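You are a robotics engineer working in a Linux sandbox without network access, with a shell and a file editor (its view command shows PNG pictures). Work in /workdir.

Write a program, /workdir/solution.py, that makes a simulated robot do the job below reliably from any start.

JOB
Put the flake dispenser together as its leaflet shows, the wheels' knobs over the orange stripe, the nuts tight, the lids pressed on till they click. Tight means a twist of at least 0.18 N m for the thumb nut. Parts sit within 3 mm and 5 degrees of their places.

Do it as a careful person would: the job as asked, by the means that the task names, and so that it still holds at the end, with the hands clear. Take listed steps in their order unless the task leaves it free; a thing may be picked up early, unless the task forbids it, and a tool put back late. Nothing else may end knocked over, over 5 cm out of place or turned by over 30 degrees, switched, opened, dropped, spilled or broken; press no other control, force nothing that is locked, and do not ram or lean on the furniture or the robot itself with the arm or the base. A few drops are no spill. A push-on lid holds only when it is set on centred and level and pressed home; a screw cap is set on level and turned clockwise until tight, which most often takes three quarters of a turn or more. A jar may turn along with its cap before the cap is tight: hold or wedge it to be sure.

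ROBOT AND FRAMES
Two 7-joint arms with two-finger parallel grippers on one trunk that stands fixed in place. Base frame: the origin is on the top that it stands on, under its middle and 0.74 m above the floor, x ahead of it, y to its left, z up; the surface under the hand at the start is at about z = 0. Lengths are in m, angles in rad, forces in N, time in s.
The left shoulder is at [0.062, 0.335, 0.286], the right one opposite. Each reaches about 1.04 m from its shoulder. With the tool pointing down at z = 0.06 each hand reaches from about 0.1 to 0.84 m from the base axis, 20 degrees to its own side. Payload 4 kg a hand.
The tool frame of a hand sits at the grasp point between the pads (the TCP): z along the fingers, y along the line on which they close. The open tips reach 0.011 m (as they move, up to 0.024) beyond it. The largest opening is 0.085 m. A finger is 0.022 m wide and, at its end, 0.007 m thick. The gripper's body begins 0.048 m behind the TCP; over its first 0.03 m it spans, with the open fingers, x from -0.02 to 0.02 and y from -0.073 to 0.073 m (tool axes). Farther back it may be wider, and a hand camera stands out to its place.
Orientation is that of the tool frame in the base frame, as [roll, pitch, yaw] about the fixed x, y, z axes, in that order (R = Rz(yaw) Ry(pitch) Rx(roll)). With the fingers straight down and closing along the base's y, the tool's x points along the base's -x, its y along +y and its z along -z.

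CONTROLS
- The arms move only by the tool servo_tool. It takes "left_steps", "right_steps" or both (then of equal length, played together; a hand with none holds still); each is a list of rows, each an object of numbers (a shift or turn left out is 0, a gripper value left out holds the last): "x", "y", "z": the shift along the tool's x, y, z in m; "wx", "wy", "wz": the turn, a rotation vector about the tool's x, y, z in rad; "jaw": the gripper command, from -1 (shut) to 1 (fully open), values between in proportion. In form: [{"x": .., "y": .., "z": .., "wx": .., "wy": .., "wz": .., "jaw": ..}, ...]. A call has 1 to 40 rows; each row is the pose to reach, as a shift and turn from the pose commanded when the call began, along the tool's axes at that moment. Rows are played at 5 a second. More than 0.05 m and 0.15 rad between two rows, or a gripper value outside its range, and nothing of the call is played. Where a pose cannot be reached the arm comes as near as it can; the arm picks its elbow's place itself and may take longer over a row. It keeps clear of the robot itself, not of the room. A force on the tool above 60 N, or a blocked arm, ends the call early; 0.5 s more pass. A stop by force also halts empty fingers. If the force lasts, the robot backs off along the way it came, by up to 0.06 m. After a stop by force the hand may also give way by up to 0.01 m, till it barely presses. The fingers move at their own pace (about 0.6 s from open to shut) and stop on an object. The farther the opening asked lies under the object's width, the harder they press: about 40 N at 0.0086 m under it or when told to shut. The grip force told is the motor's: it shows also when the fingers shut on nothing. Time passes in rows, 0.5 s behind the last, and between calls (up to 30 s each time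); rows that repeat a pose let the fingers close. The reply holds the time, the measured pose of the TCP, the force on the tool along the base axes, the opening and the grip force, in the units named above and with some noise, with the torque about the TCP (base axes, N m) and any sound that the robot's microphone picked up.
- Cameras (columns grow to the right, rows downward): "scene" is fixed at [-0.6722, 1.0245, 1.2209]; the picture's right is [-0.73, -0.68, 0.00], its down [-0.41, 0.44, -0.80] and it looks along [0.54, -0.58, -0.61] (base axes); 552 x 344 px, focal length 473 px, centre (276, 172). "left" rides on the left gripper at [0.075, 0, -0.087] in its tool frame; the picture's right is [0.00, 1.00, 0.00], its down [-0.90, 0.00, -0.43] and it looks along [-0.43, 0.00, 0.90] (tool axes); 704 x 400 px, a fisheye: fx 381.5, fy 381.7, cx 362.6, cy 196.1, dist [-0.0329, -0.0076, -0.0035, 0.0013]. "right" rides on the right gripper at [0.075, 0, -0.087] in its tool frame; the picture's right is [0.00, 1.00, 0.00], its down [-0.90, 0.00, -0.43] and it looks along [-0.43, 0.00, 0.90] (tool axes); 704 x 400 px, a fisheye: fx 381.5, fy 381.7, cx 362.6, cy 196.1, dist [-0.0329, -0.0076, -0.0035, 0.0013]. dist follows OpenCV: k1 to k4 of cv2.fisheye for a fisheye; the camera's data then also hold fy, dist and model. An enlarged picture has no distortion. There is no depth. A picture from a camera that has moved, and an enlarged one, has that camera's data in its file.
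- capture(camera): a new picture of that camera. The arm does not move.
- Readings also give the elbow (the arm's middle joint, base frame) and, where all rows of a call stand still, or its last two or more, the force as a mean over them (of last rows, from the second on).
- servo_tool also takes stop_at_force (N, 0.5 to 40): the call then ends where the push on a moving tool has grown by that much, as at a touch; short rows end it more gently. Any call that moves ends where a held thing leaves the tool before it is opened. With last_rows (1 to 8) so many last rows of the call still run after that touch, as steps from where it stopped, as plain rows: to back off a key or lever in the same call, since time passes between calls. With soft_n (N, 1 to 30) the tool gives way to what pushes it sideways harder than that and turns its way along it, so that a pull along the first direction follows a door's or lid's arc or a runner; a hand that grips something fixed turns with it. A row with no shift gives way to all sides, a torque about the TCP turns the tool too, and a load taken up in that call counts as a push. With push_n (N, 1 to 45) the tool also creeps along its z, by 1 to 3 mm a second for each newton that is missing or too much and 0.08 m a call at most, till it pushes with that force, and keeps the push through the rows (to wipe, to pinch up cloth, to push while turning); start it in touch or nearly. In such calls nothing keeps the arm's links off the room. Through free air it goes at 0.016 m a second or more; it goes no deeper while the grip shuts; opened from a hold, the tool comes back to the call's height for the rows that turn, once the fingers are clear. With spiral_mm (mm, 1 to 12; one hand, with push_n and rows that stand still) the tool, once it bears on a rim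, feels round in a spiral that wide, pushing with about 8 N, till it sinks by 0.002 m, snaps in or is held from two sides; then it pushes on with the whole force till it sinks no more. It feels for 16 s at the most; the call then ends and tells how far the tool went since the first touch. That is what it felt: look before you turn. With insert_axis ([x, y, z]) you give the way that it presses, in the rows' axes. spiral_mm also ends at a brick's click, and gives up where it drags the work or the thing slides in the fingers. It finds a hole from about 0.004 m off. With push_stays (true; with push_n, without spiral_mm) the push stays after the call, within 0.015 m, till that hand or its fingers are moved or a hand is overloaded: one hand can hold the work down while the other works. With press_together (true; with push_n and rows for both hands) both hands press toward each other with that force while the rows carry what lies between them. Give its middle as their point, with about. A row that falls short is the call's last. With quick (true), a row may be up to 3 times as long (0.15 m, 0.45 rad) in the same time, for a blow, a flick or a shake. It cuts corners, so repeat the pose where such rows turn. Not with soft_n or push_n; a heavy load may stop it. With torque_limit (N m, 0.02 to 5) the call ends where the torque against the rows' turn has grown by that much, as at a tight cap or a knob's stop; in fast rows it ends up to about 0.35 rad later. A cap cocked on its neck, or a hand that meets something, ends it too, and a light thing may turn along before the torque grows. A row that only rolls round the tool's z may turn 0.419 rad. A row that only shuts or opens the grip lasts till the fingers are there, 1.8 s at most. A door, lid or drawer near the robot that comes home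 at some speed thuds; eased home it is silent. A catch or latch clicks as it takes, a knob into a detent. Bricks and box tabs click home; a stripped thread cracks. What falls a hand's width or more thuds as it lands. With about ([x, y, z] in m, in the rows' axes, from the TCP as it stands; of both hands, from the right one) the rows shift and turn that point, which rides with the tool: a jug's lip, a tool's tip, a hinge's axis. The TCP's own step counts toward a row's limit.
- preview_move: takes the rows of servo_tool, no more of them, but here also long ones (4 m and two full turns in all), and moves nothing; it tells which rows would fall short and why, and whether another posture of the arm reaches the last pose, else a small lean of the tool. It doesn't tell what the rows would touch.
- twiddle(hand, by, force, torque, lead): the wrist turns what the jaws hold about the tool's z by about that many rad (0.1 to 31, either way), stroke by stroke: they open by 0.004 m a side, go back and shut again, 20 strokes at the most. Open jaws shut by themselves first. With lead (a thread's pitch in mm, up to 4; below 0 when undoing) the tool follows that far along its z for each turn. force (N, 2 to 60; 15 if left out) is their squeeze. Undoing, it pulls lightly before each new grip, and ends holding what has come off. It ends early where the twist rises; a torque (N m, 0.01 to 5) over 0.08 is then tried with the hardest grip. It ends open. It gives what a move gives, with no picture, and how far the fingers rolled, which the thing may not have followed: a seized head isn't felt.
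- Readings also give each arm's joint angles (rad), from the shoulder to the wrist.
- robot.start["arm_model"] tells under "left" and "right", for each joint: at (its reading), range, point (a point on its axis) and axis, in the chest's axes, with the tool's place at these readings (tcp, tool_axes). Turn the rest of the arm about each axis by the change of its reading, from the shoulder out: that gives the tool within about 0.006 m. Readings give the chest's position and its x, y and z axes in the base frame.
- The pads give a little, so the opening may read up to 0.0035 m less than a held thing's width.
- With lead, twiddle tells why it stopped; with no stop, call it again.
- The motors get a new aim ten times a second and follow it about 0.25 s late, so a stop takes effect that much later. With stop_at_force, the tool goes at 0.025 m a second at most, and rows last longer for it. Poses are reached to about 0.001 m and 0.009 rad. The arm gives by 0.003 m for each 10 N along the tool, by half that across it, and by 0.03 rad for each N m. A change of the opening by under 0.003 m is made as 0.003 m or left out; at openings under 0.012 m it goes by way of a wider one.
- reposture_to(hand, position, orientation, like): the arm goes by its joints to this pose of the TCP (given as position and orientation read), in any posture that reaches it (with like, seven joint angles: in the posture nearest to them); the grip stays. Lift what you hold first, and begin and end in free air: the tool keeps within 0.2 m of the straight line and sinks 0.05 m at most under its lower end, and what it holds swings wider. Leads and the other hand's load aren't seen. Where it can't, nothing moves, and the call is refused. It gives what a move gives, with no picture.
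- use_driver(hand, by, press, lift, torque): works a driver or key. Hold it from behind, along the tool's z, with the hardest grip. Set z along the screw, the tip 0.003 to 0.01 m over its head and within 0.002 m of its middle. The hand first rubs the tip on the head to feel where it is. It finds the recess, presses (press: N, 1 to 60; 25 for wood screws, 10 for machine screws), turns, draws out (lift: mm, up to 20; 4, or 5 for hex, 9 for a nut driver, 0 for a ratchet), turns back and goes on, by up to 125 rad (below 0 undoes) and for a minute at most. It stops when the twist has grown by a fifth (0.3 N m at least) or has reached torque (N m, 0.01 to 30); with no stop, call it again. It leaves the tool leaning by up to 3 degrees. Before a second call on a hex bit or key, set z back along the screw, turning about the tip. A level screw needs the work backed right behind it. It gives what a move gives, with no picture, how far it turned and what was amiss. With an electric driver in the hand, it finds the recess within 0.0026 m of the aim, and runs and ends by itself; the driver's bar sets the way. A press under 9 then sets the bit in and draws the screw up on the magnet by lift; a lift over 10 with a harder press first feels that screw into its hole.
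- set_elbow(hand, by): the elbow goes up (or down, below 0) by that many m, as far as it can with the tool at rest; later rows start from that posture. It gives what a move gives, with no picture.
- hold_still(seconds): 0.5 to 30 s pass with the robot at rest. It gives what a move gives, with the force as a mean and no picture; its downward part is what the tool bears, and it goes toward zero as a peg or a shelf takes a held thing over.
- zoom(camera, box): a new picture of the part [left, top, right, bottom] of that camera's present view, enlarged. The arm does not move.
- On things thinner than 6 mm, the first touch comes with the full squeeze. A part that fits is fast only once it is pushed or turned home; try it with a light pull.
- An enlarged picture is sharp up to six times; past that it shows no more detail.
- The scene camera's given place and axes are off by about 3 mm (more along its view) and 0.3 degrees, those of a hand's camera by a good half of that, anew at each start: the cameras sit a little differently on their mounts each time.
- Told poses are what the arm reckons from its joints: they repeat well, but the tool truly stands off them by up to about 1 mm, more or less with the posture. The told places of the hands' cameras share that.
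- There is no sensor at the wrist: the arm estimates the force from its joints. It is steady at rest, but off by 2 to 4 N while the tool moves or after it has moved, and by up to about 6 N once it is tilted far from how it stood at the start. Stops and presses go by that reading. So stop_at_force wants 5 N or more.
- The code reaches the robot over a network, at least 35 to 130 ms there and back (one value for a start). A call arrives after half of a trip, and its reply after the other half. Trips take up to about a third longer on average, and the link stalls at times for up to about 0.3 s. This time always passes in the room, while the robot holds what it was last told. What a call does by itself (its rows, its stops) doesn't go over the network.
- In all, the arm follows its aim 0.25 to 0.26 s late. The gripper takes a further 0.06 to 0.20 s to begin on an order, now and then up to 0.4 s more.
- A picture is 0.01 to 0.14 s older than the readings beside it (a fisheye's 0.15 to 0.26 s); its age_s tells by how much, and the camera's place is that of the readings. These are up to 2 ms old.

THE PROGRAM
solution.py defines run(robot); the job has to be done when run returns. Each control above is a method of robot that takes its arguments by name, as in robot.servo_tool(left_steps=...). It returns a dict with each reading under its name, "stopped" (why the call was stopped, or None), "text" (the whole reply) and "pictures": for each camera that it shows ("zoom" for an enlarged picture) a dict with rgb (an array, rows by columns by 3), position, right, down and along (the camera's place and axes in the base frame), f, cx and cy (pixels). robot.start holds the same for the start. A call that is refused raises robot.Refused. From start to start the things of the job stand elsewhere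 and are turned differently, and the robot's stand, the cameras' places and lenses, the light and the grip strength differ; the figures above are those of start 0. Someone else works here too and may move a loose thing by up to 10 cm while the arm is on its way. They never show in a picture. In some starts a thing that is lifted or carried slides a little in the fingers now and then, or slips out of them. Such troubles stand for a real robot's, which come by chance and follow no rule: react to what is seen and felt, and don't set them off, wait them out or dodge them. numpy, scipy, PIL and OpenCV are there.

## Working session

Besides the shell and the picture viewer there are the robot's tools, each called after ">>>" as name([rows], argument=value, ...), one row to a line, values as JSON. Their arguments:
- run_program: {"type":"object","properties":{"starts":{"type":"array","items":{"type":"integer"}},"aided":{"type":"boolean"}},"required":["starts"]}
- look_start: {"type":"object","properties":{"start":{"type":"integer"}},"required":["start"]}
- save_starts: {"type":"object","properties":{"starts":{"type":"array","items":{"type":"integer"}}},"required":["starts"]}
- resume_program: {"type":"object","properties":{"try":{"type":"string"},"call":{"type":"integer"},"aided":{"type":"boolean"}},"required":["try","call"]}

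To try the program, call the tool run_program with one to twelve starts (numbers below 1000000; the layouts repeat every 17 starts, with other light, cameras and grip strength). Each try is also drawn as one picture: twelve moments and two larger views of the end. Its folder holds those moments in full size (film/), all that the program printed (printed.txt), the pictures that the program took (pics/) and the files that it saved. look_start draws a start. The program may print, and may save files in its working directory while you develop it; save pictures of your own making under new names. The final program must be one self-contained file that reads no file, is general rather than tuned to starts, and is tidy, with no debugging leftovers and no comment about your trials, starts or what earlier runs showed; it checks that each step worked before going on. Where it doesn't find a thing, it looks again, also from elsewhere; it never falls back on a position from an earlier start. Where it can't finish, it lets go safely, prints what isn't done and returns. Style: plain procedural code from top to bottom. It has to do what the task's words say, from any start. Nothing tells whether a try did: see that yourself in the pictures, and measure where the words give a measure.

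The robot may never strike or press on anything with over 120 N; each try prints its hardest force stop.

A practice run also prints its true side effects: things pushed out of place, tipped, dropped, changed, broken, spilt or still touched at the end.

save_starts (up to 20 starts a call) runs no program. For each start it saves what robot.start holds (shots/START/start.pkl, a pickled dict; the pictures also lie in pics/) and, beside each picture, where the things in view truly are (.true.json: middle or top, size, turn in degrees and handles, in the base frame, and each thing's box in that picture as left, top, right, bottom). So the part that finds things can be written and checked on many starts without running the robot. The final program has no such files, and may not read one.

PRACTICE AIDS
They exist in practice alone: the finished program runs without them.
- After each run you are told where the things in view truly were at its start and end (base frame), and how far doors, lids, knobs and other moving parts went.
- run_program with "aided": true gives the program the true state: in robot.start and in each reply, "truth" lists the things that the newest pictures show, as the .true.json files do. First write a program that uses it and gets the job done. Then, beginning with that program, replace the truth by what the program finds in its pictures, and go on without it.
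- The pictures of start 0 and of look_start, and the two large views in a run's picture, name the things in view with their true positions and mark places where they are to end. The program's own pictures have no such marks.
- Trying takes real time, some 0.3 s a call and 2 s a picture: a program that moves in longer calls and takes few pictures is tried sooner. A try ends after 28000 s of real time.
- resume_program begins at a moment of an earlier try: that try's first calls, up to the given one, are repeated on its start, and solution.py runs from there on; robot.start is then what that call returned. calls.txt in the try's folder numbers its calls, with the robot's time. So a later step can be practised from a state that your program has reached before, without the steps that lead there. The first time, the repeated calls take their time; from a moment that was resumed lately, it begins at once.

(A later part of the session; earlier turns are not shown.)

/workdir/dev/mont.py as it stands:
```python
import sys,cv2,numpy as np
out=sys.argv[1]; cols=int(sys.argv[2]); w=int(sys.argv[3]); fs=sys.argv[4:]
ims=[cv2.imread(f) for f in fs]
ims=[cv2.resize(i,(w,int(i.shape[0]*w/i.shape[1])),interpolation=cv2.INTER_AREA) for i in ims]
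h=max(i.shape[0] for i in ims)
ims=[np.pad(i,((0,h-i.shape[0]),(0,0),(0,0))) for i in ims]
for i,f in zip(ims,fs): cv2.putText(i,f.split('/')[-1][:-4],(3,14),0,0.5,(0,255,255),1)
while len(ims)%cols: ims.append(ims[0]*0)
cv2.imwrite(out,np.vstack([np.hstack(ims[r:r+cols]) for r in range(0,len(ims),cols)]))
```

```bash
cd /workdir; grep -v '^$' runs/005_start6/printed.txt | cut -c1-260 | tail -62 | head -50; ls runs/005_start6/pics/*zoom.png > /tmp/l; python3 dev/mont.py v/a.png 4 450 $(head -12 /tmp/l);  python3 dev/mont.py v/b.png 4 450 $(sed -n 13,24p /tmp/l); python3 dev/mont.py v/c.png 4 450 $(sed -n 25,36p /tmp/l)
```

```text
left move [0.2086 0.387  0.1345] err [29.3  0.2  4.8] [0.    0.203 0.002] None [-1.784, 0.236, -1.588, 2.531, 0.407, 0.595, 3.007] [-0.1, -0.8, -0.2] 71.5
left move [0.2423 0.4454 0.1345] err [ 0.9  0.4 -0.1] [-0.004  0.002  0.003] None [-1.431, 1.674, -2.428, 2.407, 0.951, 1.929, 3.056] [0.8, -0.4, 0.4] 74.3
left move [0.3803 0.315  0.2304] err [-0.9 -2.2 -0.5] [ 0.008 -0.003 -0.004] None [-0.693, 1.025, -1.59, 1.63, 0.674, 1.815, 2.162] [0.8, -1.5, -1.5] 77.1
left move [0.2326 0.315  0.1973] err [11.1  0.6  2.3] [0.001 0.051 0.002] None [-1.295, 0.766, -2.313, 2.499, 0.784, 1.234, 1.707] [1.1, -0.4, -0.5] 79.0
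left move [0.3112 0.4272 0.1973] err [-1.5 -3.6 -0.6] [-0.006  0.009  0.025] None [-1.138, 1.597, -2.508, 2.175, 0.949, 2.053, 3.067] [-0.2, -2.6, 0.4] 81.7
left move [0.4703 0.316  0.2384] err [-0.1  0.5  0.1] [ 0.001 -0.     0.003] None [-0.529, 1.005, -1.361, 1.271, 0.688, 1.897, 2.416] [1.0, -1.8, -0.4] 84.7
left move [0.3226 0.316  0.2053] err [ 0.2 -0.1 -0.8] [ 0.005 -0.001  0.005] None [-1.307, 0.635, -2.005, 2.375, 0.902, 1.047, 1.939] [2.0, -0.7, -0.4] 86.9
left move [0.4012 0.4282 0.2053] err [ -9.1 -14.4  -0.5] [-0.004  0.002  0.142] None [-1.016, 1.58, -2.412, 2.012, 1.155, 2.051, 3.067] [-0.9, -1.0, 0.5] 89.7
left move [0.3623 0.055  0.2494] err [ 0.3 -1.1 -0.4] [ 0.001 -0.005  0.005] None [-0.047, 1.065, -1.562, 1.367, 0.644, 1.751, 1.738] [0.2, -1.3, -0.2] 92.6
left move [0.2146 0.055  0.2163] err [0.1 1.4 0.7] [ 0.002 -0.002  0.001] None [0.168, 0.517, -1.562, 2.112, 0.84, 1.23, 1.021] [1.0, 0.9, -2.2] 94.6
left move [0.2932 0.1672 0.2163] err [ 0.9 -0.8 -0.3] [ 0.001  0.004 -0.001] None [-0.471, 1.185, -2.224, 2.26, 1.026, 1.578, 2.386] [0.1, -2.0, -0.5] 97.5
left move [0.35 0.3  0.3 ] err [0.  0.5 0. ] [-0.002  0.002 -0.006] None [-0.871, 0.93, -2.096, 1.878, 0.785, 1.773, 1.878] [0.2, 1.1, 0.3] 100.1
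left hand would fall short: row 6, 7, 8, 9, 10, 11, 12, 13, 14, 15, 16 (row 6: joint 6, 7 at its end (1 is at the shoulder); short by 0.002 m and 0.314 rad; another posture of the arm reaches the last pose)
every row is in reach
every row is in reach
right hand would fall short: row 5, 6, 7, 8, 9, 10, 11, 12, 13, 14, 15 (row 5: joint 6, 7 at its end (1 is at the shoulder); short by 0.002 m and 0.175 rad; another posture of the arm reaches the last pose)
left move [0.35 0.3  0.3 ] err [-0.5 -1.4 -0.7] [-0.004 -0.004  0.002] None [-0.654, 1.159, -2.314, 1.888, 0.871, 2.049, 3.063] [0.5, 0.7, -0.7] 103.5
[("left joints allow a turn about the tool's z of", [0.0, -6.283])]
left move [0.35 0.3  0.3 ] err [-0.6 -1.3 -0.6] [-0.006 -0.     1.504] None [-0.654, 1.157, -2.313, 1.888, 0.869, 2.049, 3.063] [0.4, 0.6, -0.7] 104.3
[("left joints allow a turn about the tool's z of", [0.0, -6.283])]
left move [0.35 0.3  0.3 ] err [-2.  -1.4 -0.6] [-0.009  0.005  3.004] None [-0.656, 1.155, -2.314, 1.892, 0.866, 2.046, 3.06] [0.0, 0.2, -0.3] 105.1
[("left joints allow a turn about the tool's z of", [0.0, -6.283])]
left move [0.35 0.3  0.3 ] err [ 0.6  0.2 -0.5] [ 0.007  0.001 -0.001] None [-1.023, 0.707, -1.923, 1.874, 0.66, 1.564, 1.848] [0.0, -1.4, -0.7] 108.4
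[("left joints allow a turn about the tool's z of", [1.745, -5.76])]
left move [0.35 0.3  0.3 ] err [ 0.  -0.6 -0.2] [-0.002  0.005 -0.007] None [-0.742, 1.075, -2.22, 1.878, 0.845, 1.941, 2.915] [-0.6, 0.7, 0.2] 111.4
[("left joints allow a turn about the tool's z of", [0.175, -6.283])]
left move [0.35 0.3  0.3 ] err [-0.2  0.5  0.3] [ 0.005 -0.006  0.005] None [-1.033, 0.707, -1.936, 1.881, 0.66, 1.559, 1.841] [0.4, 0.3, -1.1] 114.4
[("left joints allow a turn about the tool's z of", [1.745, -5.76])]
left move [0.35 0.3  0.3 ] err [-0.3 -0.3  0.5] [-0.004  0.001  0.002] None [-1.278, 0.29, -1.658, 1.874, 0.295, 1.304, 0.892] [0.9, 0.7, -1.0] 117.3
[("left joints allow a turn about the tool's z of", [3.142, -4.189])]
left move [0.35 0.3  0.3 ] err [0.1 0.  0. ] [-0.004 -0.001 -0.004] None [-1.185, 0.03, -1.283, 1.878, 0.026, 1.255, -0.244] [0.0, 0.0, -0.3] 120.3
[("left joints allow a turn about the tool's z of", [4.712, -2.793])]
left move [0.35 0.3  0.3 ] err [ 0.1  0.1 -0.2] [ 0.002  0.002 -0.001] None [-1.028, 0.023, -1.129, 1.876, 0.023, 1.258, -1.749] [2.2, 0.8, 0.5] 123.3
[("left joints allow a turn about the tool's z of", [6.109, -1.222])]
left move [0.35 0.3  0.3 ] err [ 0.3  0.5 -0.2] [-0.001  0.002 -0.002] None [-1.648, -0.227, -1.454, 1.874, -0.234, 1.304, -2.88] [0.2, -1.3, 0.4] 127.6
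[("left joints allow a turn about the tool's z of", [6.109, -1.222])]
left move [0.35 0.3  0.3 ] err [-1.1  0.2 -0.8] [ 0.001 -0.004 -0.213] None [-2.232, -1.115, -0.787, 1.89, -0.803, 2.051, -3.06] [1.0, 0.8, 0.0] 130.3
[("left joints allow a turn about the tool's z of", [6.283, 0.0])]
left move [0.35 0.3  0.3 ] err [-1.7  0.8 -0.8] [ 0.002 -0.003 -1.705] None [-2.234, -1.114, -0.787, 1.892, -0.801, 2.051, -3.063] [0.8, 0.6, -0.2] 131.1
[("left joints allow a turn about the tool's z of", [6.283, 0.0])]
left move [0.35 0.3  0.3 ] err [0.9 0.1 0. ] [ 0.001 -0.004 -0.002] None [-1.684, -0.337, -1.368, 1.876, -0.339, 1.344, -0.951] [1.1, -1.1, 0.7] 136.6
[("left joints allow a turn about the tool's z of", [4.363, -2.967])]
t: 136.6
left_position: [0.3509, 0.3001, 0.3]
left_orientation: [3.138, -0.002, 1.356]
left_force: [1.1, -1.1, 0.7]
left_torque: [0.17, 0.11, 0.13]
left_grip_width: 0.0853
left_grasp_force: 0.1
left_joint angles: [-1.684, -0.337, -1.368, 1.876, -0.339, 1.344, -0.951]
```

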